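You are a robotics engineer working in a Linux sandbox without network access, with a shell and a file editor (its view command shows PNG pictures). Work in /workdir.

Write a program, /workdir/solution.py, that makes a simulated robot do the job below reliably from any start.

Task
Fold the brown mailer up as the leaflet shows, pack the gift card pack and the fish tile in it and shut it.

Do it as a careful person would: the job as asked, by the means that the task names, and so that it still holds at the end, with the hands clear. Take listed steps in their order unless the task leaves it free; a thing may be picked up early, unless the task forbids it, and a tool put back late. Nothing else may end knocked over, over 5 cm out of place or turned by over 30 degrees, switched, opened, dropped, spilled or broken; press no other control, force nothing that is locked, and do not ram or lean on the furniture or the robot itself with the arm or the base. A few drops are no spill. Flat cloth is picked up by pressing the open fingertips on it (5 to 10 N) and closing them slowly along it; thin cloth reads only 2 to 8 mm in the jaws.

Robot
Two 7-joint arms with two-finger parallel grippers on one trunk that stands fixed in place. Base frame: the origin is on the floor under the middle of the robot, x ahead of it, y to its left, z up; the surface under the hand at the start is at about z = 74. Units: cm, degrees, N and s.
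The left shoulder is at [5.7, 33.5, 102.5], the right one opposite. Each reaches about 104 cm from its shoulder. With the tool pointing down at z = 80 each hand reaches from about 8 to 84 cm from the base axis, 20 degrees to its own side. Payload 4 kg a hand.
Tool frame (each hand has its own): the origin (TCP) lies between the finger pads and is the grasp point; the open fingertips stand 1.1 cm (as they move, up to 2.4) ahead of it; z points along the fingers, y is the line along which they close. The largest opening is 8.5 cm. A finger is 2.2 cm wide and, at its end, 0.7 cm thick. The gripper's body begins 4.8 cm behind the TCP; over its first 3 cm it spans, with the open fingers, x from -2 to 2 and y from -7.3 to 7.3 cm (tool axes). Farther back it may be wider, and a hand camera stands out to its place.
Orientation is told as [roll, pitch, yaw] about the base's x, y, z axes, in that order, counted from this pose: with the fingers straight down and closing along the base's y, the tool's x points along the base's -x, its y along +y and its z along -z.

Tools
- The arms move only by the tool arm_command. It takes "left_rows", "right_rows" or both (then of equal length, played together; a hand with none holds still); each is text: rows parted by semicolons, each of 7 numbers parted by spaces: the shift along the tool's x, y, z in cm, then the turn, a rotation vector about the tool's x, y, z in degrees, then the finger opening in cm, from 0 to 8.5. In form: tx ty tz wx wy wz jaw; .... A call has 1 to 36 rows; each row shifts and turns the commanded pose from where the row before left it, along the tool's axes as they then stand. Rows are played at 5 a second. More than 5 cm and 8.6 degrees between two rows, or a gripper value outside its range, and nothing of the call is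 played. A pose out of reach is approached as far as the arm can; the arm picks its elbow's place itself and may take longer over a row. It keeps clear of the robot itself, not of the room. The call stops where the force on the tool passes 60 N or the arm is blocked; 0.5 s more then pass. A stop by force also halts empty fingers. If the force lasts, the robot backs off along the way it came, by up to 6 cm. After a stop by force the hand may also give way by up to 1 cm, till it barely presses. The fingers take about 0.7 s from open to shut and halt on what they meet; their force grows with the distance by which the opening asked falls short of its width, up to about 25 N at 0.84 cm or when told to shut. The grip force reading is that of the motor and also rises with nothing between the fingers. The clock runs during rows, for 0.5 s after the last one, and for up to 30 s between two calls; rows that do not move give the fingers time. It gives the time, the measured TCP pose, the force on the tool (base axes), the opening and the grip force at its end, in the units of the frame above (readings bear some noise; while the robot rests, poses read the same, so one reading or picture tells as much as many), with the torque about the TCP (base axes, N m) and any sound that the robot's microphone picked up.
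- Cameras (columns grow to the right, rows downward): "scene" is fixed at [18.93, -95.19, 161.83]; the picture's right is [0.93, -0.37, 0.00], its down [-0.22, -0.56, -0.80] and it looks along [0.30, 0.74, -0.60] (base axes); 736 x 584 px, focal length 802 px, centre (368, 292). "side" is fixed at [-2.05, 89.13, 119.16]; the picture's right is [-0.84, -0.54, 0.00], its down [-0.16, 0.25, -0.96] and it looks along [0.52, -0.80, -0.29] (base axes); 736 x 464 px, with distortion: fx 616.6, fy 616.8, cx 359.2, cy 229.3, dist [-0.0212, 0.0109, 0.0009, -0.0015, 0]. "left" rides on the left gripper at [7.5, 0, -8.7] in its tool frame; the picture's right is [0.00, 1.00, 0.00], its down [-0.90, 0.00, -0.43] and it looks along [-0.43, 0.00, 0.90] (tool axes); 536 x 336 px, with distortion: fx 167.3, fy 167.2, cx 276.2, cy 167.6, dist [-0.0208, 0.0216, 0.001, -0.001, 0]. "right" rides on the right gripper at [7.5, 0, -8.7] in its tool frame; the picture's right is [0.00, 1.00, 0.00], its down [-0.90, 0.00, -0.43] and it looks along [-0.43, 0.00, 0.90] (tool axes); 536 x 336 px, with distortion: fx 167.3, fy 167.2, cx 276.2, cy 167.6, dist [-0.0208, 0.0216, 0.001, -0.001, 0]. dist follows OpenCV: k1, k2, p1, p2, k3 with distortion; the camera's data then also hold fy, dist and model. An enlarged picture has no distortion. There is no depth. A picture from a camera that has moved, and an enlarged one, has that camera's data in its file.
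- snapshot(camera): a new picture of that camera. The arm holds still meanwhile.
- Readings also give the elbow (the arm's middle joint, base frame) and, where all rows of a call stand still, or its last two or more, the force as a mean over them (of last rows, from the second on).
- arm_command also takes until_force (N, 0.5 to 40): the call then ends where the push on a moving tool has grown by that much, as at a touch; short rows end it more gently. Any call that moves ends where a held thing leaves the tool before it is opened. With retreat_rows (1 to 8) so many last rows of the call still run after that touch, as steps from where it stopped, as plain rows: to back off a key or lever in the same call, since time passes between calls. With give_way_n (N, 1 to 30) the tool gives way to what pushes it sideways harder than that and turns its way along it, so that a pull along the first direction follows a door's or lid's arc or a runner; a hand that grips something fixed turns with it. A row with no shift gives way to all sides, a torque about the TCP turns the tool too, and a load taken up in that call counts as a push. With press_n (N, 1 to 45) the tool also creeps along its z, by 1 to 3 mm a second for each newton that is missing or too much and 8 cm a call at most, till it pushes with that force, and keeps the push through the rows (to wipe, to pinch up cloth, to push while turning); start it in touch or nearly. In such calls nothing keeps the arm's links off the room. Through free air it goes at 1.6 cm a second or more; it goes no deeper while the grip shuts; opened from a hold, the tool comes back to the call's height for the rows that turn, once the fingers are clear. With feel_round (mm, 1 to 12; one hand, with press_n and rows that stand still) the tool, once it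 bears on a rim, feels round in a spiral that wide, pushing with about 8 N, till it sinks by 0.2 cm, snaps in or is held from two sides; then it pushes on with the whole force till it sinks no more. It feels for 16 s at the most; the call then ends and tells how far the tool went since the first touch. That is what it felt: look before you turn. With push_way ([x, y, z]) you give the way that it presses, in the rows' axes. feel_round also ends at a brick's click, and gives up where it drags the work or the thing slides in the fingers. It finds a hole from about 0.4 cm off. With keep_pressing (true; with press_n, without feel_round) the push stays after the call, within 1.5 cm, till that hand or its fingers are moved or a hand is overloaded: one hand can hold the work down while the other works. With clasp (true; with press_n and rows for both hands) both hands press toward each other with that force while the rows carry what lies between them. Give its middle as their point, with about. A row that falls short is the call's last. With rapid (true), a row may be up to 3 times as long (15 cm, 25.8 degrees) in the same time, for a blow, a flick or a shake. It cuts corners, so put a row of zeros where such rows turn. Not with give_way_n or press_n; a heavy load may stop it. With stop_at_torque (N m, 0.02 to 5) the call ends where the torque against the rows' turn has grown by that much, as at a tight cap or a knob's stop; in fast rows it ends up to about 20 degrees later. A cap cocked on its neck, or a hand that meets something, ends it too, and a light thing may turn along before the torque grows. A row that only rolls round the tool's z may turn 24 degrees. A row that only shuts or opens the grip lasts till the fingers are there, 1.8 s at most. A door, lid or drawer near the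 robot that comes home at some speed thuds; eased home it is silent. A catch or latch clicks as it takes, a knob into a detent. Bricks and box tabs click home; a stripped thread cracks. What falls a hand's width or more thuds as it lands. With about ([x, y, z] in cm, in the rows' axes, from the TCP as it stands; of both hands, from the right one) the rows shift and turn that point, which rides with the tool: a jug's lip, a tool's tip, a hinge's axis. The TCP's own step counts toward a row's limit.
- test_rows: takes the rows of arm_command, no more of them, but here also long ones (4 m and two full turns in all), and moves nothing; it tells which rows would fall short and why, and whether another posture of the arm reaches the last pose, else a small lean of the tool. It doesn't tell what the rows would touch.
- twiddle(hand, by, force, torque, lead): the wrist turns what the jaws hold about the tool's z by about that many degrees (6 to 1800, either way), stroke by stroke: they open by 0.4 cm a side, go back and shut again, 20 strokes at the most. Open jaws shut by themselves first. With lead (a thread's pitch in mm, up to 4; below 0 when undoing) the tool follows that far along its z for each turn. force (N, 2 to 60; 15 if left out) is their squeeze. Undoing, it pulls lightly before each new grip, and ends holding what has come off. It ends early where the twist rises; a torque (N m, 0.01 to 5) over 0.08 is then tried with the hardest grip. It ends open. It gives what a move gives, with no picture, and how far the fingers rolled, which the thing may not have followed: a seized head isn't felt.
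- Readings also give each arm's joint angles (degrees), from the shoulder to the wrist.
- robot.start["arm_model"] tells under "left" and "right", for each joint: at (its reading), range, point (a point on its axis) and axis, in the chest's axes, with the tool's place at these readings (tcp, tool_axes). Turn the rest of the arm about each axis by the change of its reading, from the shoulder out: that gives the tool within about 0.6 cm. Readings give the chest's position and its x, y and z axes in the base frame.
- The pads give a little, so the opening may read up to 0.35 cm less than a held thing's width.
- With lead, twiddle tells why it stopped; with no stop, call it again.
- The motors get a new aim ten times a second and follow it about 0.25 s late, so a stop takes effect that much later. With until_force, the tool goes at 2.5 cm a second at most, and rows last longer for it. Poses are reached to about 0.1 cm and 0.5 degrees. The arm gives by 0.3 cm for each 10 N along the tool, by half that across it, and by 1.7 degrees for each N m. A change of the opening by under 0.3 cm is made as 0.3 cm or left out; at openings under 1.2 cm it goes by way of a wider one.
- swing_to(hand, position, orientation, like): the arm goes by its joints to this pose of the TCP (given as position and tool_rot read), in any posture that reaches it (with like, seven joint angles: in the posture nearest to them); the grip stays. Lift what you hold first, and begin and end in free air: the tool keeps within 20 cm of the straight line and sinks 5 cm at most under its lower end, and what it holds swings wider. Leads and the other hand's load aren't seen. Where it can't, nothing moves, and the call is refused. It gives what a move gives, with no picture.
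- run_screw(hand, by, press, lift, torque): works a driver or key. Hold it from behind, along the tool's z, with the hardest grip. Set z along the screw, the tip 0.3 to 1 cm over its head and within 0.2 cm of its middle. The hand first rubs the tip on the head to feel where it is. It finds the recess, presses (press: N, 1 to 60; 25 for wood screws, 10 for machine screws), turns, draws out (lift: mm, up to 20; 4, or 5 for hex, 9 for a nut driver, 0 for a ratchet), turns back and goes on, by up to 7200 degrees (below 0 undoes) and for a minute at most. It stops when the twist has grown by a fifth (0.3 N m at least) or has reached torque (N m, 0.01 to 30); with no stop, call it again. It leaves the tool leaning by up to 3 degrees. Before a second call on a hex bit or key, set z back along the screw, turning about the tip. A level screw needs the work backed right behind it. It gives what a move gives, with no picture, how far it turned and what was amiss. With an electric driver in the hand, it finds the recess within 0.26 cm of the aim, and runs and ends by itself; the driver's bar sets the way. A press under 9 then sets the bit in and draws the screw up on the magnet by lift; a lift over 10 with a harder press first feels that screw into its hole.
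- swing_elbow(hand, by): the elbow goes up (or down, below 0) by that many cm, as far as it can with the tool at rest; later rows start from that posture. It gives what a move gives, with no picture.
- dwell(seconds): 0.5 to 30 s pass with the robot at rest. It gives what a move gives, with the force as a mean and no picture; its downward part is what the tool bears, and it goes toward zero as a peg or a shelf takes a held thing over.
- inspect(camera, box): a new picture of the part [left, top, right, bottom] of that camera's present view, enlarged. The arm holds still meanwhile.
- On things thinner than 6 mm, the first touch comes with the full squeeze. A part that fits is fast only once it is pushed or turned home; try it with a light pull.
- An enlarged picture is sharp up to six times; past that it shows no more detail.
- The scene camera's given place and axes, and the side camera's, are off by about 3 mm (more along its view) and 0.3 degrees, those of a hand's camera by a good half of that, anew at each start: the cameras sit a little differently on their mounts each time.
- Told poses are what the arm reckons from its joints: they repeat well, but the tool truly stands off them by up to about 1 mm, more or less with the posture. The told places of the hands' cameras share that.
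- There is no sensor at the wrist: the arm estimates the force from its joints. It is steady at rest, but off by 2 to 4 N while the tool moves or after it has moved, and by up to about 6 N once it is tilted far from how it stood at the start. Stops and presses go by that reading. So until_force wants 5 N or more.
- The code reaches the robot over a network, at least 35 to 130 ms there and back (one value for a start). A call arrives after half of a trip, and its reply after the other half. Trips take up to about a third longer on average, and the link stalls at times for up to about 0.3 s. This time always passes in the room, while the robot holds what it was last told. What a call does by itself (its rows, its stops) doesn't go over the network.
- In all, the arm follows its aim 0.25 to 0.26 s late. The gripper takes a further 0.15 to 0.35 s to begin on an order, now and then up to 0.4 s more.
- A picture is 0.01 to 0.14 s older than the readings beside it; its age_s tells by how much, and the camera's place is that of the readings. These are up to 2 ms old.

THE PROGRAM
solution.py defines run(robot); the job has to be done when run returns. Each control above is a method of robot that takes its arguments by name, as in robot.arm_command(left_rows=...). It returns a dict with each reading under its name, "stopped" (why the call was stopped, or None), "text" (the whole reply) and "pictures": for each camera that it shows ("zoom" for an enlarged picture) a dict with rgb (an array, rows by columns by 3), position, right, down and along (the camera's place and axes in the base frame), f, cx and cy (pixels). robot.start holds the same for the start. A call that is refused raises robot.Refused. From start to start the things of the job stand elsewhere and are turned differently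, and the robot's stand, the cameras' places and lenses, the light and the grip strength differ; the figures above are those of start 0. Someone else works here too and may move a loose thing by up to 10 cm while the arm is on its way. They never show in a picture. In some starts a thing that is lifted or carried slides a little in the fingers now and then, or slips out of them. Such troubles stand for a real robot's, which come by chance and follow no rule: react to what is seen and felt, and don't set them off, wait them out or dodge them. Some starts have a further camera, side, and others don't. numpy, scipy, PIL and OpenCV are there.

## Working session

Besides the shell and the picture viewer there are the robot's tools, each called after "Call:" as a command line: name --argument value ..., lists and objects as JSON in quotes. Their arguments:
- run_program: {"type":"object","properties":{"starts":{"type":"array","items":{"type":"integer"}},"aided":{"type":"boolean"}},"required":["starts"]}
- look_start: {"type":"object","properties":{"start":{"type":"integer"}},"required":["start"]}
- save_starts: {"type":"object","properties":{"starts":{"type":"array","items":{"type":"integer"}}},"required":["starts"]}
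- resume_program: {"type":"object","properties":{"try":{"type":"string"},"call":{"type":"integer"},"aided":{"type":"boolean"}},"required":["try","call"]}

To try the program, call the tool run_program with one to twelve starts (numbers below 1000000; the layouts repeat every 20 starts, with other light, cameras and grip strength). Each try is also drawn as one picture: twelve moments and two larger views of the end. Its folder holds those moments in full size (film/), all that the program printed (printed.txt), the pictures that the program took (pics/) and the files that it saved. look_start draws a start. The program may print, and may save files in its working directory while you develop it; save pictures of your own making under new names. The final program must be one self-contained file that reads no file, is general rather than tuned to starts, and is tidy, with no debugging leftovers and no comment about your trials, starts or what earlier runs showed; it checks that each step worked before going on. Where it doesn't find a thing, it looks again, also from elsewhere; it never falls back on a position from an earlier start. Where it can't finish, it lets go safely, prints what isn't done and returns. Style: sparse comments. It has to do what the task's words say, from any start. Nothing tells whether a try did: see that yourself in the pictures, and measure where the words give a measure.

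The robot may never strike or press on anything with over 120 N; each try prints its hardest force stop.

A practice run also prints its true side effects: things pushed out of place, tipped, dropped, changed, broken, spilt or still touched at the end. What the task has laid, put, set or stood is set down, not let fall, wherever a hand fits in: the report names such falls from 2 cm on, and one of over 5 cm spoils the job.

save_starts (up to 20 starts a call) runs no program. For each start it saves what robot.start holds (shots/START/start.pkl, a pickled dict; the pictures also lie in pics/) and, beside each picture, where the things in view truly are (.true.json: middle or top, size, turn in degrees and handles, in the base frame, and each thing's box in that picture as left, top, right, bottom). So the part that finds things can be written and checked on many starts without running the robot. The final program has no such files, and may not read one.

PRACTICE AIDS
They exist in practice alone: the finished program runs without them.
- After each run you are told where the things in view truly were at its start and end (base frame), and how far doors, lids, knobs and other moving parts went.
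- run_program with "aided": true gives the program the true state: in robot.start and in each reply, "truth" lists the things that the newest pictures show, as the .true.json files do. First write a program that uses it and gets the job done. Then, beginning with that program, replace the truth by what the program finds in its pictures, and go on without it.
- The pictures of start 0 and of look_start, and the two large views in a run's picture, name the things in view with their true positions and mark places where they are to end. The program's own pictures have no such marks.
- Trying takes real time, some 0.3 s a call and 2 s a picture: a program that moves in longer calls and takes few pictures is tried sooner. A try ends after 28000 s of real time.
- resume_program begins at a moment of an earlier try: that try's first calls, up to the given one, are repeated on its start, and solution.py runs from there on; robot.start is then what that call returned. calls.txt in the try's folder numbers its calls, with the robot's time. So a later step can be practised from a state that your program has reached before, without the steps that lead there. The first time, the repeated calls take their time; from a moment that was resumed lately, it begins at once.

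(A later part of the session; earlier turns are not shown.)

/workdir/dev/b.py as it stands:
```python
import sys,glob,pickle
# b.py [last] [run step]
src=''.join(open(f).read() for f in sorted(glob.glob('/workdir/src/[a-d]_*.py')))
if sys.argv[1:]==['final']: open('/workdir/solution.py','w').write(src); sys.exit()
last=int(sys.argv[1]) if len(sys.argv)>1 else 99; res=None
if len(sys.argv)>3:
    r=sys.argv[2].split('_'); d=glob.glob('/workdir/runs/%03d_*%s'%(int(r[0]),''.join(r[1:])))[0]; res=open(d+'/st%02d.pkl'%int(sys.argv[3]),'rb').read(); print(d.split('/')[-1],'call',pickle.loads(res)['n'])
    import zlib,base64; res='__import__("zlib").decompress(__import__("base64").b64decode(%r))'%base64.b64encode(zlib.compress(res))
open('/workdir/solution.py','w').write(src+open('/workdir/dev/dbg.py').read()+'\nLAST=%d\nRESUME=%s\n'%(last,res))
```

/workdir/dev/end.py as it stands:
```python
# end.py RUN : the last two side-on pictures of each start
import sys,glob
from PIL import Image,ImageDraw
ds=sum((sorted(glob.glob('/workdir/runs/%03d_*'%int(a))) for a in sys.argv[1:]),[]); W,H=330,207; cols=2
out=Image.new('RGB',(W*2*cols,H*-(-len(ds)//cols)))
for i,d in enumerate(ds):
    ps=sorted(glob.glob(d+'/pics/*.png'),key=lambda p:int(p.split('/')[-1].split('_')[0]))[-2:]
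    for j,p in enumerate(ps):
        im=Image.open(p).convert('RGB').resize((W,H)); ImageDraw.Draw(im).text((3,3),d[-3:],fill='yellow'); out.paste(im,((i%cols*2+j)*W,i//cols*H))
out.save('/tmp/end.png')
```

View /tmp/end.png

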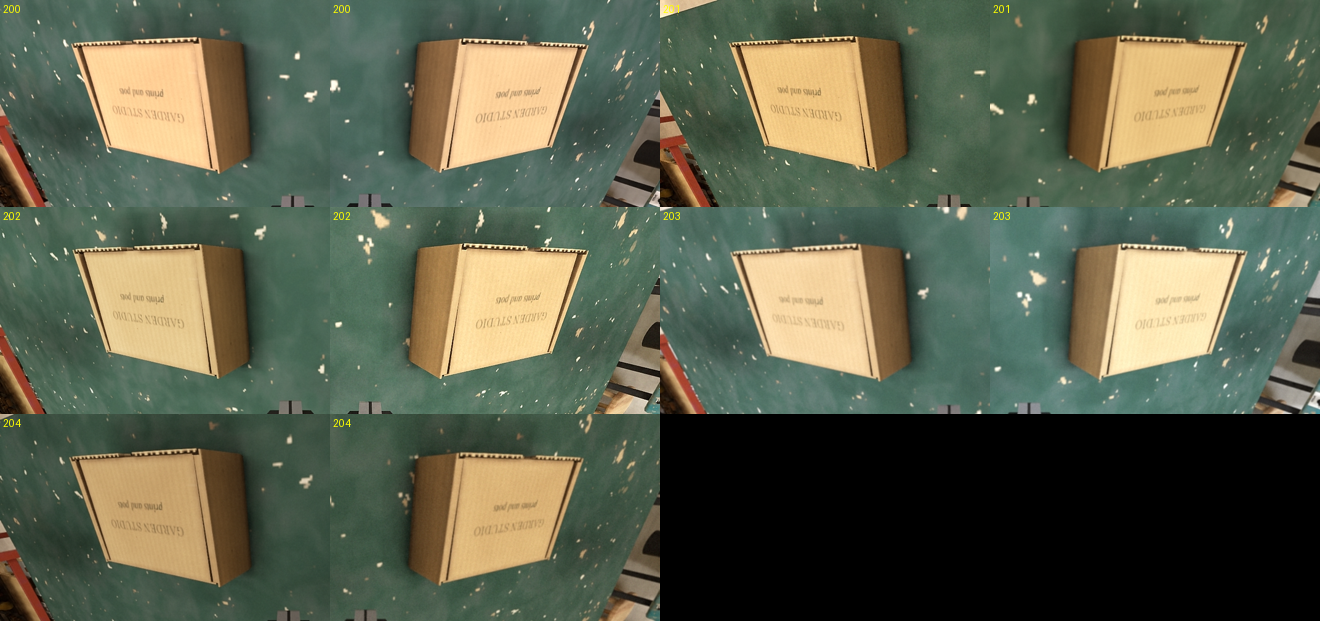

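Call:
run_program --starts '[205,206,207,208,209,210,211,212]'

```text
start 205: the program ran to its end; ended at 796 s after 399 calls; force stops 0; side effects: none; picture: runs/083_start205/film.png
truly, at the start (base frame, cm): brown mailer middle [37.6, 3.8, 74.1], turned -100.0 degrees; gift card pack middle [51.9, -24.8, 74.8], turned 130.0 degrees; brown mailer inside top [38.0, 3.8, 74.3], turned -100.0 degrees; fish tile middle [63.5, 27.3, 74.8], turned 140.0 degrees; brown mailer left inner wall middle [40.9, 23.2, 74.1], turned to 0.0 degrees (shut 90.0, open 0.0); brown mailer left wall top middle [40.3, 19.9, 74.1], turned to 0.0 degrees (shut 90.0, open 0.0); brown mailer left back ear middle [48.6, 14.4, 74.1], turned to 0.0 degrees (shut 90.0, open 0.0); brown mailer left outer wall middle [39.7, 16.6, 74.1], turned to 0.0 degrees (shut 90.0, open 0.0); brown mailer right lid wing middle [53.9, -10.0, 74.1], turned to 0.0 degrees (shut 90.0, open 0.0); brown mailer right back ear middle [44.5, -9.7, 74.1], turned to 0.0 degrees (shut 90.0, open 0.0); brown mailer left lid wing middle [57.5, 11.6, 74.1], turned to 0.0 degrees (shut 90.0, open 0.0); brown mailer right inner wall middle [34.4, -15.5, 74.1], turned to 0.0 degrees (shut 90.0, open 0.0); brown mailer right wall top middle [34.9, -12.2, 74.1], turned to 0.0 degrees (shut 90.0, open 0.0); brown mailer left front ear middle [30.7, 17.4, 74.1], turned to -0.0 degrees (shut 90.0, open 0.0); brown mailer right outer wall middle [35.5, -8.9, 74.1], turned to 0.0 degrees (shut 90.0, open 0.0); brown mailer back wall middle [46.7, 2.3, 74.1], turned to -0.0 degrees (shut 90.0, open 0.0)
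truly, at the end (base frame, cm): brown mailer middle [39.0, 0.3, 74.1], turned -96.0 degrees; gift card pack middle [38.3, -3.2, 75.1], turned -96.0 degrees; brown mailer inside top [39.4, 0.2, 74.3], turned -96.0 degrees; fish tile middle [39.6, 4.4, 75.1], turned 84.0 degrees; brown mailer left wall top middle [40.0, 9.7, 80.3], turned to 89.6 degrees (shut 90.0, open 0.0); brown mailer right wall top middle [38.0, -9.2, 80.2], turned to 91.5 degrees (shut 90.0, open 0.0); brown mailer right back ear middle [41.4, -9.5, 77.0], turned to 89.6 degrees (shut 90.0, open 0.0); brown mailer right lid wing middle [38.1, -8.2, 77.8], turned to 93.8 degrees (shut 90.0, open 0.0); brown mailer left lid wing middle [39.8, 8.8, 77.8], turned to 93.6 degrees (shut 90.0, open 0.0); brown mailer left outer wall middle [40.0, 10.1, 77.2], turned to 89.5 degrees (shut 90.0, open 0.0); brown mailer right outer wall middle [38.0, -9.5, 77.2], turned to 89.6 degrees (shut 90.0, open 0.0); brown mailer right inner wall middle [38.1, -8.8, 77.2], turned to 87.9 degrees (shut 90.0, open 0.0); brown mailer left inner wall middle [39.9, 9.4, 77.3], turned to 89.7 degrees (shut 90.0, open 0.0); brown mailer left back ear middle [43.3, 9.4, 77.0], turned to 89.6 degrees (shut 90.0, open 0.0); brown mailer left front ear middle [36.5, 10.1, 77.1], turned to 89.5 degrees (shut 90.0, open 0.0); brown mailer right front ear middle [34.6, -8.9, 77.1], turned to 89.5 degrees (shut 90.0, open 0.0)
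truly, parts that move: brown mailer left inner wall turns from 90 (shut) to 0 (open) degrees: 0 at the start, -0.1 to 132.3 on the way, 89.7 at the end; brown mailer left wall top turns from 90 (shut) to 0 (open) degrees: 0 at the start, -3.3 to 91.1 on the way, 89.6 at the end; brown mailer left back ear turns from 90 (shut) to 0 (open) degrees: 0 at the start, -24.7 to 142.6 on the way, 89.6 at the end; brown mailer left outer wall turns from 90 (shut) to 0 (open) degrees: 0 at the start, -0.1 to 90.5 on the way, 89.5 at the end; brown mailer right lid wing turns from 90 (shut) to 0 (open) degrees: 0 at the start, 0 to 160.4 on the way, 93.8 at the end; brown mailer right back ear turns from 90 (shut) to 0 (open) degrees: 0 at the start, -24.7 to 144 on the way, 89.6 at the end; brown mailer left lid wing turns from 90 (shut) to 0 (open) degrees: 0 at the start, 0 to 160 on the way, 93.6 at the end; brown mailer right inner wall turns from 90 (shut) to 0 (open) degrees: 0 at the start, 0 to 123.2 on the way, 87.9 at the end
The mailer is folded, packed and shut.

start 206: the program ran to its end; ended at 899 s after 479 calls; force stops 0; side effects: none; picture: runs/083_start206/film.png
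truly, at the start (base frame, cm): brown mailer middle [40.7, 1.7, 74.1], turned -104.0 degrees; gift card pack middle [60.1, -26.6, 74.8], turned -113.0 degrees; brown mailer inside top [41.1, 1.6, 74.3], turned -104.0 degrees; fish tile middle [55.5, 25.0, 74.8], turned 28.0 degrees; brown mailer right lid wing middle [55.9, -13.4, 74.1], turned to 0.0 degrees (shut 90.0, open 0.0); brown mailer right back ear middle [46.5, -12.4, 74.1], turned to 0.0 degrees (shut 90.0, open 0.0); brown mailer right inner wall middle [36.0, -17.3, 74.1], turned to 0.0 degrees (shut 90.0, open 0.0); brown mailer right wall top middle [36.8, -14.1, 74.1], turned to 0.0 degrees (shut 90.0, open 0.0); brown mailer right outer wall middle [37.6, -10.8, 74.1], turned to 0.0 degrees (shut 90.0, open 0.0); brown mailer lid middle [58.4, -2.7, 74.1], turned to -0.0 degrees (shut 90.0, open 0.0); brown mailer left inner wall middle [45.5, 20.7, 74.1], turned to 0.0 degrees (shut 90.0, open 0.0); brown mailer back wall middle [49.7, -0.5, 74.1], turned to -0.0 degrees (shut 90.0, open 0.0); brown mailer left wall top middle [44.7, 17.5, 74.1], turned to 0.0 degrees (shut 90.0, open 0.0); brown mailer left outer wall middle [43.9, 14.2, 74.1], turned to 0.0 degrees (shut 90.0, open 0.0); brown mailer left back ear middle [52.5, 11.4, 74.1], turned to 0.0 degrees (shut 90.0, open 0.0); brown mailer tuck flap middle [66.8, -4.8, 74.1], turned to -0.0 degrees (shut 90.0, open 0.0)
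truly, at the end (base frame, cm): brown mailer middle [39.6, -0.3, 74.1], turned -92.0 degrees; gift card pack middle [38.8, -4.1, 75.1], turned -92.0 degrees; brown mailer inside top [40.0, -0.3, 74.3], turned -92.0 degrees; fish tile middle [39.7, 3.7, 75.1], turned -92.0 degrees; brown mailer right wall top middle [39.3, -9.8, 80.2], turned to 91.8 degrees (shut 90.0, open 0.0); brown mailer left wall top middle [39.9, 9.2, 80.3], turned to 88.7 degrees (shut 90.0, open 0.0); brown mailer right lid wing middle [39.3, -8.8, 77.8], turned to 95.6 degrees (shut 90.0, open 0.0); brown mailer right back ear middle [42.7, -9.9, 77.0], turned to 89.6 degrees (shut 90.0, open 0.0); brown mailer right outer wall middle [39.3, -10.2, 77.2], turned to 89.6 degrees (shut 90.0, open 0.0); brown mailer left lid wing middle [39.9, 8.2, 77.8], turned to 94.7 degrees (shut 90.0, open 0.0); brown mailer left outer wall middle [39.9, 9.5, 77.2], turned to 89.5 degrees (shut 90.0, open 0.0); brown mailer left back ear middle [43.2, 9.1, 77.0], turned to 89.6 degrees (shut 90.0, open 0.0); brown mailer right inner wall middle [39.3, -9.5, 77.2], turned to 87.6 degrees (shut 90.0, open 0.0); brown mailer left inner wall middle [39.9, 8.8, 77.3], turned to 90.6 degrees (shut 90.0, open 0.0); brown mailer left front ear middle [36.5, 9.3, 77.1], turned to 89.5 degrees (shut 90.0, open 0.0); brown mailer right front ear middle [35.9, -9.7, 77.1], turned to 89.5 degrees (shut 90.0, open 0.0)
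truly, parts that move: brown mailer right lid wing turns from 90 (shut) to 0 (open) degrees: 0 at the start, 0 to 164.2 on the way, 95.6 at the end; brown mailer right back ear turns from 90 (shut) to 0 (open) degrees: 0 at the start, -29.7 to 142.4 on the way, 89.6 at the end; brown mailer right inner wall turns from 90 (shut) to 0 (open) degrees: 0 at the start, 0 to 130.1 on the way, 87.6 at the end; brown mailer right wall top turns from 90 (shut) to 0 (open) degrees: 0 at the start, -3.1 to 92.2 on the way, 91.8 at the end; brown mailer right outer wall turns from 90 (shut) to 0 (open) degrees: 0 at the start, -0.1 to 90.5 on the way, 89.6 at the end; brown mailer lid turns from 90 (shut) to 0 (open) degrees: -0 at the start, -49.4 to 90.7 on the way, 90.7 at the end; brown mailer left inner wall turns from 90 (shut) to 0 (open) degrees: 0 at the start, 0 to 134.8 on the way, 90.6 at the end; brown mailer back wall turns from 90 (shut) to 0 (open) degrees: -0 at the start, -0.1 to 147.5 on the way, 91.2 at the end
packing the fish tile: the fish tile is not in the fingers
The mailer is folded, packed and shut.

start 207: the program ran to its end; ended at 784 s after 397 calls; force stops 0; side effects: none; picture: runs/083_start207/film.png
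truly, at the start (base frame, cm): brown mailer middle [52.4, -10.1, 74.1], turned 101.0 degrees; gift card pack middle [40.8, -36.0, 74.8], turned 124.0 degrees; brown mailer inside top [52.0, -10.1, 74.3], turned 101.0 degrees; fish tile middle [54.2, 22.6, 74.8], turned -63.0 degrees; brown mailer right inner wall middle [48.7, 9.2, 74.1], turned to 0.0 degrees (shut 90.0, open 0.0); brown mailer right wall top middle [49.3, 5.9, 74.1], turned to 0.0 degrees (shut 90.0, open 0.0); brown mailer left back ear middle [45.8, -23.8, 74.1], turned to 0.0 degrees (shut 90.0, open 0.0); brown mailer right outer wall middle [50.0, 2.6, 74.1], turned to 0.0 degrees (shut 90.0, open 0.0); brown mailer right back ear middle [41.2, 0.3, 74.1], turned to 0.0 degrees (shut 90.0, open 0.0); brown mailer left lid wing middle [36.4, -24.3, 74.1], turned to 0.0 degrees (shut 90.0, open 0.0); brown mailer left inner wall middle [56.1, -29.3, 74.1], turned to 0.0 degrees (shut 90.0, open 0.0); brown mailer left wall top middle [55.5, -26.1, 74.1], turned to 0.0 degrees (shut 90.0, open 0.0); brown mailer left outer wall middle [54.8, -22.7, 74.1], turned to 0.0 degrees (shut 90.0, open 0.0); brown mailer right front ear middle [59.0, 3.7, 74.1], turned to -0.0 degrees (shut 90.0, open 0.0); brown mailer right lid wing middle [32.3, -2.7, 74.1], turned to 0.0 degrees (shut 90.0, open 0.0); brown mailer back wall middle [43.3, -11.8, 74.1], turned to -0.0 degrees (shut 90.0, open 0.0)
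truly, at the end (base frame, cm): brown mailer middle [39.6, -0.4, 74.1], turned -93.0 degrees; gift card pack middle [39.4, -4.1, 75.1], turned -92.0 degrees; brown mailer inside top [40.0, -0.4, 74.3], turned -93.0 degrees; fish tile middle [40.1, 3.3, 75.1], turned -94.0 degrees; brown mailer left wall top middle [40.0, 9.1, 80.3], turned to 89.0 degrees (shut 90.0, open 0.0); brown mailer right wall top middle [39.1, -9.9, 80.3], turned to 90.1 degrees (shut 90.0, open 0.0); brown mailer left lid wing middle [40.0, 8.2, 77.8], turned to 93.6 degrees (shut 90.0, open 0.0); brown mailer right back ear middle [42.4, -10.0, 77.0], turned to 89.6 degrees (shut 90.0, open 0.0); brown mailer right lid wing middle [39.1, -8.8, 77.8], turned to 95.8 degrees (shut 90.0, open 0.0); brown mailer left outer wall middle [40.1, 9.5, 77.2], turned to 89.5 degrees (shut 90.0, open 0.0); brown mailer right outer wall middle [39.0, -10.2, 77.2], turned to 89.5 degrees (shut 90.0, open 0.0); brown mailer left back ear middle [43.4, 9.0, 77.0], turned to 89.6 degrees (shut 90.0, open 0.0); brown mailer left inner wall middle [40.0, 8.8, 77.3], turned to 90.3 degrees (shut 90.0, open 0.0); brown mailer right inner wall middle [39.1, -9.5, 77.2], turned to 89.3 degrees (shut 90.0, open 0.0); brown mailer left front ear middle [36.6, 9.3, 77.1], turned to 89.5 degrees (shut 90.0, open 0.0); brown mailer right front ear middle [35.6, -9.7, 77.1], turned to 89.5 degrees (shut 90.0, open 0.0)
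truly, parts that move: brown mailer right inner wall turns from 90 (shut) to 0 (open) degrees: 0 at the start, 0 to 129.3 on the way, 89.3 at the end; brown mailer right wall top turns from 90 (shut) to 0 (open) degrees: 0 at the start, -3.1 to 90.6 on the way, 90.1 at the end; brown mailer left back ear turns from 90 (shut) to 0 (open) degrees: 0 at the start, -31 to 144.7 on the way, 89.6 at the end; brown mailer right outer wall turns from 90 (shut) to 0 (open) degrees: 0 at the start, -0.1 to 90.5 on the way, 89.5 at the end; brown mailer right back ear turns from 90 (shut) to 0 (open) degrees: 0 at the start, -31 to 142.6 on the way, 89.6 at the end; brown mailer left lid wing turns from 90 (shut) to 0 (open) degrees: 0 at the start, 0 to 160.2 on the way, 93.6 at the end; brown mailer left inner wall turns from 90 (shut) to 0 (open) degrees: 0 at the start, 0 to 132.9 on the way, 90.3 at the end; brown mailer left wall top turns from 90 (shut) to 0 (open) degrees: 0 at the start, -3.2 to 91.7 on the way, 89 at the end
The mailer is folded, packed and shut.

start 208: the program ran to its end; ended at 733 s after 366 calls; force stops 0; side effects: none; picture: runs/083_start208/film.png
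truly, at the start (base frame, cm): brown mailer middle [40.6, 5.9, 74.1], turned 155.0 degrees; gift card pack middle [49.1, -32.9, 74.8], turned 156.0 degrees; brown mailer inside top [40.5, 5.5, 74.3], turned 155.0 degrees; fish tile middle [60.3, 27.8, 74.8], turned -49.0 degrees; brown mailer left lid wing middle [42.9, -15.4, 74.1], turned to 0.0 degrees (shut 90.0, open 0.0); brown mailer left back ear middle [47.9, -7.5, 74.1], turned to 0.0 degrees (shut 90.0, open 0.0); brown mailer left inner wall middle [58.4, -2.4, 74.1], turned to 0.0 degrees (shut 90.0, open 0.0); brown mailer left wall top middle [55.4, -1.0, 74.1], turned to 0.0 degrees (shut 90.0, open 0.0); brown mailer left outer wall middle [52.3, 0.5, 74.1], turned to 0.0 degrees (shut 90.0, open 0.0); brown mailer lid middle [33.0, -10.7, 74.1], turned to -0.0 degrees (shut 90.0, open 0.0); brown mailer back wall middle [36.8, -2.5, 74.1], turned to -0.0 degrees (shut 90.0, open 0.0); brown mailer front wall middle [44.5, 14.2, 74.1], turned to 0.0 degrees (shut 90.0, open 0.0); brown mailer tuck flap middle [29.3, -18.6, 74.1], turned to -0.0 degrees (shut 90.0, open 0.0); brown mailer right front ear middle [33.3, 19.2, 74.1], turned to -0.0 degrees (shut 90.0, open 0.0); mailer leaflet middle [80.1, -4.3, 87.3], turned -89.0 degrees; brown mailer left front ear middle [55.5, 9.0, 74.1], turned to -0.0 degrees (shut 90.0, open 0.0)
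truly, at the end (base frame, cm): brown mailer middle [38.4, -0.3, 74.1], turned -94.0 degrees; gift card pack middle [38.2, -3.8, 75.1], turned -93.0 degrees; brown mailer inside top [38.8, -0.3, 74.3], turned -94.0 degrees; fish tile middle [38.7, 3.9, 75.1], turned -95.0 degrees; brown mailer right wall top middle [37.7, -9.8, 80.3], turned to 90.0 degrees (shut 90.0, open 0.0); brown mailer left wall top middle [39.1, 9.2, 80.2], turned to 91.8 degrees (shut 90.0, open 0.0); brown mailer right back ear middle [41.0, -10.0, 77.0], turned to 89.6 degrees (shut 90.0, open 0.0); brown mailer right lid wing middle [37.8, -8.7, 77.8], turned to 95.6 degrees (shut 90.0, open 0.0); brown mailer right outer wall middle [37.7, -10.1, 77.2], turned to 89.5 degrees (shut 90.0, open 0.0); brown mailer right inner wall middle [37.7, -9.4, 77.2], turned to 89.3 degrees (shut 90.0, open 0.0); brown mailer left lid wing middle [39.0, 8.3, 77.8], turned to 92.3 degrees (shut 90.0, open 0.0); brown mailer left outer wall middle [39.1, 9.6, 77.2], turned to 89.6 degrees (shut 90.0, open 0.0); brown mailer left back ear middle [42.4, 9.0, 77.0], turned to 89.6 degrees (shut 90.0, open 0.0); brown mailer left inner wall middle [39.1, 8.8, 77.2], turned to 87.6 degrees (shut 90.0, open 0.0); brown mailer left front ear middle [35.6, 9.5, 77.1], turned to 89.5 degrees (shut 90.0, open 0.0); brown mailer right front ear middle [34.2, -9.5, 77.1], turned to 89.5 degrees (shut 90.0, open 0.0)
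truly, parts that move: brown mailer left lid wing turns from 90 (shut) to 0 (open) degrees: 0 at the start, 0 to 157.9 on the way, 92.3 at the end; brown mailer left back ear turns from 90 (shut) to 0 (open) degrees: 0 at the start, -27.9 to 140.3 on the way, 89.6 at the end; brown mailer left inner wall turns from 90 (shut) to 0 (open) degrees: 0 at the start, -0.1 to 133.9 on the way, 87.6 at the end; brown mailer left wall top turns from 90 (shut) to 0 (open) degrees: 0 at the start, -3.2 to 94 on the way, 91.8 at the end; brown mailer left outer wall turns from 90 (shut) to 0 (open) degrees: 0 at the start, -0.1 to 90.5 on the way, 89.6 at the end; brown mailer lid turns from 90 (shut) to 0 (open) degrees: -0 at the start, -47.8 to 91 on the way, 91 at the end; brown mailer back wall turns from 90 (shut) to 0 (open) degrees: -0 at the start, -0.1 to 147 on the way, 91.2 at the end; brown mailer front wall turns from 90 (shut) to 0 (open) degrees: 0 at the start, 0 to 144.6 on the way, 89.2 at the end
The mailer is folded, packed and shut.

start 209: the program ran to its end; ended at 811 s after 419 calls; force stops 0; side effects: none; picture: runs/083_start209/film.png
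truly, at the start (base frame, cm): brown mailer middle [42.8, 16.9, 74.1], turned -94.0 degrees; gift card pack middle [66.1, -18.3, 74.8], turned 42.0 degrees; brown mailer inside top [43.2, 16.9, 74.3], turned -94.0 degrees; fish tile middle [57.7, 33.7, 74.8], turned -36.0 degrees; brown mailer left back ear middle [52.7, 28.5, 74.1], turned to 0.0 degrees (shut 90.0, open 0.0); brown mailer left inner wall middle [44.2, 36.5, 74.1], turned to 0.0 degrees (shut 90.0, open 0.0); brown mailer left wall top middle [44.0, 33.2, 74.1], turned to 0.0 degrees (shut 90.0, open 0.0); brown mailer left outer wall middle [43.7, 29.8, 74.1], turned to 0.0 degrees (shut 90.0, open 0.0); brown mailer left lid wing middle [61.9, 26.5, 74.1], turned to 0.0 degrees (shut 90.0, open 0.0); brown mailer left front ear middle [34.7, 29.8, 74.1], turned to -0.0 degrees (shut 90.0, open 0.0); brown mailer right inner wall middle [41.4, -2.6, 74.1], turned to 0.0 degrees (shut 90.0, open 0.0); brown mailer back wall middle [52.0, 16.3, 74.1], turned to -0.0 degrees (shut 90.0, open 0.0); brown mailer right wall top middle [41.7, 0.7, 74.1], turned to 0.0 degrees (shut 90.0, open 0.0); brown mailer right outer wall middle [41.9, 4.1, 74.1], turned to 0.0 degrees (shut 90.0, open 0.0); brown mailer right back ear middle [51.0, 4.1, 74.1], turned to 0.0 degrees (shut 90.0, open 0.0); brown mailer lid middle [61.0, 15.6, 74.1], turned to -0.0 degrees (shut 90.0, open 0.0)
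truly, at the end (base frame, cm): brown mailer middle [39.3, -0.6, 74.1], turned -91.0 degrees; gift card pack middle [39.2, -4.3, 75.1], turned 89.0 degrees; brown mailer inside top [39.7, -0.6, 74.3], turned -91.0 degrees; fish tile middle [39.2, 3.5, 75.1], turned -91.0 degrees; brown mailer left wall top middle [39.6, 8.9, 80.3], turned to 89.2 degrees (shut 90.0, open 0.0); brown mailer right wall top middle [39.1, -10.1, 80.3], turned to 83.2 degrees (shut 90.0, open 0.0); brown mailer left lid wing middle [39.6, 8.0, 77.8], turned to 91.9 degrees (shut 90.0, open 0.0); brown mailer left outer wall middle [39.6, 9.3, 77.2], turned to 89.5 degrees (shut 90.0, open 0.0); brown mailer right back ear middle [42.4, -10.2, 77.0], turned to 89.6 degrees (shut 90.0, open 0.0); brown mailer right outer wall middle [39.1, -10.4, 77.2], turned to 89.6 degrees (shut 90.0, open 0.0); brown mailer right lid wing middle [39.1, -9.1, 77.8], turned to 95.7 degrees (shut 90.0, open 0.0); brown mailer left back ear middle [42.9, 8.8, 77.0], turned to 89.6 degrees (shut 90.0, open 0.0); brown mailer right inner wall middle [39.1, -9.7, 77.3], turned to 96.1 degrees (shut 90.0, open 0.0); brown mailer left inner wall middle [39.6, 8.6, 77.3], turned to 90.1 degrees (shut 90.0, open 0.0); brown mailer left front ear middle [36.1, 9.0, 77.1], turned to 89.5 degrees (shut 90.0, open 0.0); brown mailer right front ear middle [35.6, -10.0, 77.1], turned to 89.5 degrees (shut 90.0, open 0.0)
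truly, parts that move: brown mailer left back ear turns from 90 (shut) to 0 (open) degrees: 0 at the start, -28.7 to 139.4 on the way, 89.6 at the end; brown mailer left inner wall turns from 90 (shut) to 0 (open) degrees: 0 at the start, 0 to 133.7 on the way, 90.1 at the end; brown mailer left wall top turns from 90 (shut) to 0 (open) degrees: 0 at the start, -3.2 to 91.4 on the way, 89.2 at the end; brown mailer left outer wall turns from 90 (shut) to 0 (open) degrees: 0 at the start, -0.1 to 90.5 on the way, 89.5 at the end; brown mailer left lid wing turns from 90 (shut) to 0 (open) degrees: 0 at the start, 0 to 157.1 on the way, 91.9 at the end; brown mailer left front ear turns from 90 (shut) to 0 (open) degrees: -0 at the start, -19 to 152 on the way, 89.5 at the end; brown mailer right inner wall turns from 90 (shut) to 0 (open) degrees: 0 at the start, 0 to 129.3 on the way, 96.1 at the end; brown mailer back wall turns from 90 (shut) to 0 (open) degrees: -0 at the start, -0.1 to 147.2 on the way, 91.2 at the end
setting the gift card pack aside: the gift card pack is not in the fingers
setting the fish tile aside: the fish tile is not in the fingers
The mailer is folded, packed and shut.

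start 210: the program ran to its end; ended at 775 s after 372 calls; force stops 0; side effects: none; picture: runs/083_start210/film.png
truly, at the start (base frame, cm): brown mailer middle [39.4, 12.2, 74.1], turned -115.0 degrees; gift card pack middle [56.5, -20.9, 74.8], turned -65.0 degrees; brown mailer inside top [39.8, 12.0, 74.3], turned -115.0 degrees; fish tile middle [54.5, 42.7, 74.8], turned 126.0 degrees; brown mailer right lid wing middle [51.5, -5.5, 74.1], turned to 0.0 degrees (shut 90.0, open 0.0); brown mailer right back ear middle [42.5, -2.7, 74.1], turned to 0.0 degrees (shut 90.0, open 0.0); brown mailer lid middle [56.0, 4.5, 74.1], turned to -0.0 degrees (shut 90.0, open 0.0); brown mailer tuck flap middle [63.9, 0.9, 74.1], turned to -0.0 degrees (shut 90.0, open 0.0); brown mailer left inner wall middle [47.7, 30.0, 74.1], turned to 0.0 degrees (shut 90.0, open 0.0); brown mailer left wall top middle [46.3, 27.0, 74.1], turned to 0.0 degrees (shut 90.0, open 0.0); brown mailer back wall middle [47.8, 8.3, 74.1], turned to -0.0 degrees (shut 90.0, open 0.0); brown mailer left outer wall middle [44.9, 23.9, 74.1], turned to 0.0 degrees (shut 90.0, open 0.0); brown mailer right outer wall middle [34.0, 0.5, 74.1], turned to 0.0 degrees (shut 90.0, open 0.0); brown mailer right wall top middle [32.6, -2.6, 74.1], turned to 0.0 degrees (shut 90.0, open 0.0); brown mailer left front ear middle [36.3, 27.1, 74.1], turned to -0.0 degrees (shut 90.0, open 0.0); brown mailer right inner wall middle [31.2, -5.6, 74.1], turned to 0.0 degrees (shut 90.0, open 0.0)
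truly, at the end (base frame, cm): brown mailer middle [41.0, 0.1, 74.1], turned -93.0 degrees; gift card pack middle [40.8, -3.6, 75.1], turned -93.0 degrees; brown mailer inside top [41.4, 0.1, 74.3], turned -93.0 degrees; fish tile middle [41.4, 3.9, 75.1], turned 87.0 degrees; brown mailer left wall top middle [41.5, 9.6, 80.2], turned to 92.0 degrees (shut 90.0, open 0.0); brown mailer right wall top middle [40.4, -9.4, 80.2], turned to 93.3 degrees (shut 90.0, open 0.0); brown mailer right back ear middle [43.7, -9.6, 77.0], turned to 89.6 degrees (shut 90.0, open 0.0); brown mailer left lid wing middle [41.5, 8.7, 77.8], turned to 93.6 degrees (shut 90.0, open 0.0); brown mailer left outer wall middle [41.6, 10.0, 77.2], turned to 89.6 degrees (shut 90.0, open 0.0); brown mailer right lid wing middle [40.4, -8.4, 77.8], turned to 94.5 degrees (shut 90.0, open 0.0); brown mailer right outer wall middle [40.4, -9.7, 77.2], turned to 89.6 degrees (shut 90.0, open 0.0); brown mailer left back ear middle [44.9, 9.4, 77.0], turned to 89.6 degrees (shut 90.0, open 0.0); brown mailer left inner wall middle [41.5, 9.2, 77.2], turned to 87.3 degrees (shut 90.0, open 0.0); brown mailer right inner wall middle [40.4, -9.0, 77.2], turned to 86.0 degrees (shut 90.0, open 0.0); brown mailer left front ear middle [38.1, 9.8, 77.1], turned to 89.5 degrees (shut 90.0, open 0.0); brown mailer right front ear middle [36.9, -9.2, 77.1], turned to 89.5 degrees (shut 90.0, open 0.0)
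truly, parts that move: brown mailer right lid wing turns from 90 (shut) to 0 (open) degrees: 0 at the start, 0 to 161.4 on the way, 94.5 at the end; brown mailer right back ear turns from 90 (shut) to 0 (open) degrees: 0 at the start, -28.3 to 142.8 on the way, 89.6 at the end; brown mailer lid turns from 90 (shut) to 0 (open) degrees: -0 at the start, -49.3 to 91 on the way, 91 at the end; brown mailer tuck flap turns from 90 (shut) to 0 (open) degrees: -0 at the start, -0 to 118.6 on the way, 88.6 at the end; brown mailer left inner wall turns from 90 (shut) to 0 (open) degrees: 0 at the start, 0 to 129.7 on the way, 87.3 at the end; brown mailer left wall top turns from 90 (shut) to 0 (open) degrees: 0 at the start, -3.2 to 94.1 on the way, 92 at the end; brown mailer back wall turns from 90 (shut) to 0 (open) degrees: -0 at the start, -0.1 to 147.2 on the way, 91.2 at the end; brown mailer left outer wall turns from 90 (shut) to 0 (open) degrees: 0 at the start, -0.1 to 90.5 on the way, 89.6 at the end
The mailer is folded, packed and shut.

start 211: the program ran to its end; ended at 754 s after 370 calls; force stops 0; side effects: none; picture: runs/083_start211/film.png
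truly, at the start (base frame, cm): brown mailer middle [36.0, -2.2, 74.1], turned -109.0 degrees; gift card pack middle [44.1, -30.3, 74.8], turned 77.0 degrees; brown mailer inside top [36.3, -2.3, 74.3], turned -109.0 degrees; fish tile middle [65.8, 26.0, 74.8], turned -112.0 degrees; brown mailer left inner wall middle [42.3, 16.4, 74.1], turned to 0.0 degrees (shut 90.0, open 0.0); brown mailer right lid wing middle [49.8, -18.5, 74.1], turned to 0.0 degrees (shut 90.0, open 0.0); brown mailer left back ear middle [48.5, 6.4, 74.1], turned to 0.0 degrees (shut 90.0, open 0.0); brown mailer left wall top middle [41.3, 13.2, 74.1], turned to 0.0 degrees (shut 90.0, open 0.0); brown mailer left outer wall middle [40.2, 10.0, 74.1], turned to 0.0 degrees (shut 90.0, open 0.0); brown mailer right back ear middle [40.6, -16.7, 74.1], turned to 0.0 degrees (shut 90.0, open 0.0); brown mailer lid middle [53.2, -8.1, 74.1], turned to -0.0 degrees (shut 90.0, open 0.0); brown mailer left lid wing middle [56.9, 2.2, 74.1], turned to 0.0 degrees (shut 90.0, open 0.0); brown mailer tuck flap middle [61.4, -10.9, 74.1], turned to -0.0 degrees (shut 90.0, open 0.0); brown mailer back wall middle [44.7, -5.2, 74.1], turned to -0.0 degrees (shut 90.0, open 0.0); brown mailer left front ear middle [31.4, 12.3, 74.1], turned to -0.0 degrees (shut 90.0, open 0.0); brown mailer right outer wall middle [31.8, -14.4, 74.1], turned to 0.0 degrees (shut 90.0, open 0.0)
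truly, at the end (base frame, cm): brown mailer middle [40.5, -0.3, 74.1], turned -94.0 degrees; gift card pack middle [40.4, -4.1, 75.1], turned 87.0 degrees; brown mailer inside top [40.9, -0.4, 74.3], turned -94.0 degrees; fish tile middle [41.0, 3.6, 75.1], turned 86.0 degrees; brown mailer left wall top middle [41.1, 9.2, 80.2], turned to 91.6 degrees (shut 90.0, open 0.0); brown mailer right wall top middle [39.9, -9.8, 80.2], turned to 91.7 degrees (shut 90.0, open 0.0); brown mailer right back ear middle [43.2, -10.0, 77.0], turned to 89.6 degrees (shut 90.0, open 0.0); brown mailer right lid wing middle [40.0, -8.8, 77.8], turned to 94.5 degrees (shut 90.0, open 0.0); brown mailer right outer wall middle [39.9, -10.2, 77.2], turned to 89.6 degrees (shut 90.0, open 0.0); brown mailer left outer wall middle [41.1, 9.5, 77.2], turned to 89.6 degrees (shut 90.0, open 0.0); brown mailer left lid wing middle [41.0, 8.1, 77.8], turned to 96.0 degrees (shut 90.0, open 0.0); brown mailer left back ear middle [44.4, 8.9, 77.0], turned to 89.6 degrees (shut 90.0, open 0.0); brown mailer right inner wall middle [39.9, -9.5, 77.2], turned to 87.6 degrees (shut 90.0, open 0.0); brown mailer left inner wall middle [41.1, 8.8, 77.2], turned to 87.7 degrees (shut 90.0, open 0.0); brown mailer left front ear middle [37.7, 9.4, 77.1], turned to 89.5 degrees (shut 90.0, open 0.0); brown mailer right front ear middle [36.5, -9.6, 77.1], turned to 89.5 degrees (shut 90.0, open 0.0)
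truly, parts that move: brown mailer left inner wall turns from 90 (shut) to 0 (open) degrees: 0 at the start, 0 to 132.6 on the way, 87.7 at the end; brown mailer right lid wing turns from 90 (shut) to 0 (open) degrees: 0 at the start, 0 to 161.7 on the way, 94.5 at the end; brown mailer left back ear turns from 90 (shut) to 0 (open) degrees: 0 at the start, -43.7 to 141.4 on the way, 89.6 at the end; brown mailer left wall top turns from 90 (shut) to 0 (open) degrees: 0 at the start, -3.3 to 93.8 on the way, 91.6 at the end; brown mailer left outer wall turns from 90 (shut) to 0 (open) degrees: 0 at the start, -0.1 to 90.5 on the way, 89.6 at the end; brown mailer right back ear turns from 90 (shut) to 0 (open) degrees: 0 at the start, -43.7 to 143.4 on the way, 89.6 at the end; brown mailer lid turns from 90 (shut) to 0 (open) degrees: -0 at the start, -53.6 to 91 on the way, 91 at the end; brown mailer left lid wing turns from 90 (shut) to 0 (open) degrees: 0 at the start, 0 to 163.1 on the way, 96 at the end
The mailer is folded, packed and shut.

start 212: the program ran to its end; ended at 755 s after 365 calls; force stops 0; side effects: none; picture: runs/083_start212/film.png
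truly, at the start (base frame, cm): brown mailer middle [44.9, -4.3, 74.1], turned -74.0 degrees; gift card pack middle [63.5, -24.1, 74.8], turned -36.0 degrees; brown mailer inside top [45.3, -4.2, 74.3], turned -74.0 degrees; fish tile middle [56.1, 34.3, 74.8], turned -133.0 degrees; brown mailer left back ear middle [50.2, 10.0, 74.1], turned to 0.0 degrees (shut 90.0, open 0.0); brown mailer right inner wall middle [50.3, -23.1, 74.1], turned to 0.0 degrees (shut 90.0, open 0.0); brown mailer right wall top middle [49.4, -19.9, 74.1], turned to 0.0 degrees (shut 90.0, open 0.0); brown mailer left lid wing middle [59.5, 11.3, 74.1], turned to 0.0 degrees (shut 90.0, open 0.0); brown mailer right outer wall middle [48.5, -16.7, 74.1], turned to 0.0 degrees (shut 90.0, open 0.0); brown mailer left inner wall middle [39.5, 14.6, 74.1], turned to 0.0 degrees (shut 90.0, open 0.0); brown mailer left wall top middle [40.4, 11.4, 74.1], turned to 0.0 degrees (shut 90.0, open 0.0); brown mailer right front ear middle [39.6, -18.6, 74.1], turned to -0.0 degrees (shut 90.0, open 0.0); brown mailer left outer wall middle [41.3, 8.1, 74.1], turned to 0.0 degrees (shut 90.0, open 0.0); brown mailer right back ear middle [57.0, -13.5, 74.1], turned to 0.0 degrees (shut 90.0, open 0.0); brown mailer back wall middle [53.8, -1.7, 74.1], turned to -0.0 degrees (shut 90.0, open 0.0); brown mailer lid middle [62.4, 0.8, 74.1], turned to -0.0 degrees (shut 90.0, open 0.0)
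truly, at the end (base frame, cm): brown mailer middle [40.3, -0.1, 74.1], turned -93.0 degrees; gift card pack middle [40.0, -4.1, 75.1], turned 87.0 degrees; brown mailer inside top [40.7, -0.2, 74.3], turned -93.0 degrees; fish tile middle [40.7, 3.5, 75.1], turned 86.0 degrees; brown mailer left wall top middle [40.8, 9.4, 80.3], turned to 89.9 degrees (shut 90.0, open 0.0); brown mailer right wall top middle [39.8, -9.7, 80.2], turned to 92.7 degrees (shut 90.0, open 0.0); brown mailer left lid wing middle [40.7, 8.3, 77.9], turned to 95.6 degrees (shut 90.0, open 0.0); brown mailer left outer wall middle [40.8, 9.7, 77.2], turned to 89.5 degrees (shut 90.0, open 0.0); brown mailer right lid wing middle [39.8, -8.7, 77.8], turned to 94.4 degrees (shut 90.0, open 0.0); brown mailer right back ear middle [43.1, -9.8, 77.0], turned to 89.6 degrees (shut 90.0, open 0.0); brown mailer left back ear middle [44.1, 9.2, 77.0], turned to 89.6 degrees (shut 90.0, open 0.0); brown mailer left inner wall middle [40.7, 9.0, 77.3], turned to 89.4 degrees (shut 90.0, open 0.0); brown mailer right outer wall middle [39.8, -10.0, 77.2], turned to 89.6 degrees (shut 90.0, open 0.0); brown mailer right inner wall middle [39.8, -9.3, 77.2], turned to 86.6 degrees (shut 90.0, open 0.0); brown mailer left front ear middle [37.3, 9.5, 77.1], turned to 89.5 degrees (shut 90.0, open 0.0); brown mailer right front ear middle [36.4, -9.5, 77.1], turned to 89.5 degrees (shut 90.0, open 0.0)
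truly, parts that move: brown mailer left back ear turns from 90 (shut) to 0 (open) degrees: 0 at the start, -31.7 to 145 on the way, 89.6 at the end; brown mailer right inner wall turns from 90 (shut) to 0 (open) degrees: 0 at the start, 0 to 129.7 on the way, 86.6 at the end; brown mailer right wall top turns from 90 (shut) to 0 (open) degrees: 0 at the start, -3.1 to 93.9 on the way, 92.7 at the end; brown mailer left lid wing turns from 90 (shut) to 0 (open) degrees: 0 at the start, 0 to 163.8 on the way, 95.6 at the end; brown mailer right outer wall turns from 90 (shut) to 0 (open) degrees: 0 at the start, -0.1 to 90.5 on the way, 89.6 at the end; brown mailer left inner wall turns from 90 (shut) to 0 (open) degrees: 0 at the start, 0 to 131.2 on the way, 89.4 at the end; brown mailer left wall top turns from 90 (shut) to 0 (open) degrees: 0 at the start, -3.3 to 92.2 on the way, 89.9 at the end; brown mailer right front ear turns from 90 (shut) to 0 (open) degrees: -0 at the start, -19.8 to 146.9 on the way, 89.5 at the end
The mailer is folded, packed and shut.
```

```bash
cd /workdir && python3 dev/end.py 83; grep -n -i click runs/083_start209/calls.txt | cut -c1-160 | head; sed -n '100,104p' runs/083_start209/calls.txt | cut -c1-200
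```

```text
100 147.8 s dwell
101 150.3 s arm_command
102 155.9 s arm_command
103 157.7 s arm_command
104 157.9 s inspect
```

View /tmp/end.png

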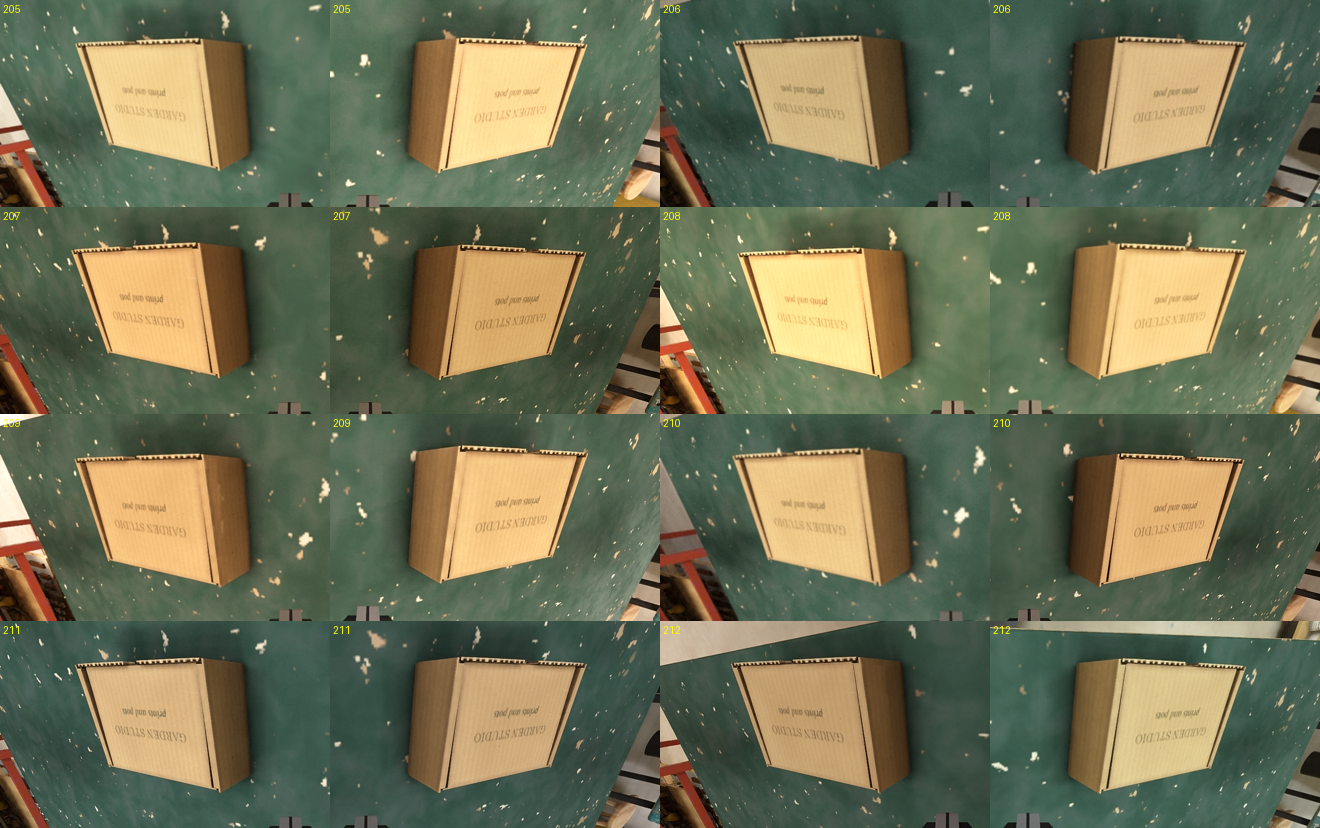

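```bash
cd /workdir && python3 dev/b.py 5
```

```text
(no output)
```

Call:
run_program --starts '[209]' --aided true

```text
start 209: the program ran to its end; ended at 438 s after 213 calls; force stops 0; side effects: none; picture: runs/084_start209/film.png
truly, at the start (base frame, cm): brown mailer middle [42.8, 16.9, 74.1], turned -94.0 degrees; gift card pack middle [66.1, -18.3, 74.8], turned 42.0 degrees; brown mailer inside top [43.2, 16.9, 74.3], turned -94.0 degrees; fish tile middle [57.7, 33.7, 74.8], turned -36.0 degrees; brown mailer left back ear middle [52.7, 28.5, 74.1], turned to 0.0 degrees (shut 90.0, open 0.0); brown mailer left inner wall middle [44.2, 36.5, 74.1], turned to 0.0 degrees (shut 90.0, open 0.0); brown mailer left wall top middle [44.0, 33.2, 74.1], turned to 0.0 degrees (shut 90.0, open 0.0); brown mailer left outer wall middle [43.7, 29.8, 74.1], turned to 0.0 degrees (shut 90.0, open 0.0); brown mailer left lid wing middle [61.9, 26.5, 74.1], turned to 0.0 degrees (shut 90.0, open 0.0); brown mailer left front ear middle [34.7, 29.8, 74.1], turned to -0.0 degrees (shut 90.0, open 0.0); brown mailer right inner wall middle [41.4, -2.6, 74.1], turned to 0.0 degrees (shut 90.0, open 0.0); brown mailer back wall middle [52.0, 16.3, 74.1], turned to -0.0 degrees (shut 90.0, open 0.0); brown mailer right wall top middle [41.7, 0.7, 74.1], turned to 0.0 degrees (shut 90.0, open 0.0); brown mailer right outer wall middle [41.9, 4.1, 74.1], turned to 0.0 degrees (shut 90.0, open 0.0); brown mailer right back ear middle [51.0, 4.1, 74.1], turned to 0.0 degrees (shut 90.0, open 0.0); brown mailer lid middle [61.0, 15.6, 74.1], turned to -0.0 degrees (shut 90.0, open 0.0)
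truly, at the end (base frame, cm): brown mailer middle [44.2, 0.2, 74.1], turned -88.0 degrees; gift card pack middle [69.2, -24.1, 74.8], turned 60.0 degrees; brown mailer inside top [44.6, 0.2, 74.3], turned -88.0 degrees; fish tile middle [61.2, 39.9, 74.8], turned -60.0 degrees; brown mailer left lid wing middle [53.0, 11.4, 85.7], turned to 0.3 degrees (shut 90.0, open 0.0); brown mailer right lid wing middle [53.6, -10.5, 85.7], turned to 0.2 degrees (shut 90.0, open 0.0); brown mailer tuck flap middle [56.0, 0.5, 93.7], turned to 23.3 degrees (shut 90.0, open 0.0); brown mailer right wall top middle [44.5, -9.4, 80.3], turned to 90.0 degrees (shut 90.0, open 0.0); brown mailer lid middle [53.2, 0.4, 85.6], turned to -23.8 degrees (shut 90.0, open 0.0); brown mailer left back ear middle [47.5, 10.2, 77.2], turned to 80.9 degrees (shut 90.0, open 0.0); brown mailer right outer wall middle [44.5, -9.7, 77.2], turned to 89.5 degrees (shut 90.0, open 0.0); brown mailer right back ear middle [48.0, -9.2, 77.2], turned to 89.5 degrees (shut 90.0, open 0.0); brown mailer right inner wall middle [44.5, -9.0, 77.2], turned to 89.3 degrees (shut 90.0, open 0.0); brown mailer left front ear middle [40.5, 9.8, 77.2], turned to 85.6 degrees (shut 90.0, open 0.0); brown mailer right front ear middle [41.0, -9.4, 77.2], turned to 89.5 degrees (shut 90.0, open 0.0); brown mailer left inner wall middle [43.7, 19.8, 74.3], turned to 0.2 degrees (shut 90.0, open 0.0)
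truly, parts that move: brown mailer left back ear turns from 90 (shut) to 0 (open) degrees: 0 at the start, -27.9 to 141.3 on the way, 80.9 at the end; brown mailer left inner wall turns from 90 (shut) to 0 (open) degrees: 0 at the start, 0 to 0.2 on the way, 0.2 at the end; brown mailer left wall top turns from 90 (shut) to 0 (open) degrees: 0 at the start, 0 to 0.2 on the way, 0.2 at the end; brown mailer left outer wall turns from 90 (shut) to 0 (open) degrees: 0 at the start, 0 to 0.6 on the way, 0.6 at the end; brown mailer left lid wing turns from 90 (shut) to 0 (open) degrees: 0 at the start, 0 to 0.4 on the way, 0.3 at the end; brown mailer left front ear turns from 90 (shut) to 0 (open) degrees: -0 at the start, -18.4 to 147.1 on the way, 85.6 at the end; brown mailer right inner wall turns from 90 (shut) to 0 (open) degrees: 0 at the start, 0 to 126.1 on the way, 89.3 at the end; brown mailer back wall turns from 90 (shut) to 0 (open) degrees: -0 at the start, -0.1 to 147 on the way, 87.9 at the end
```

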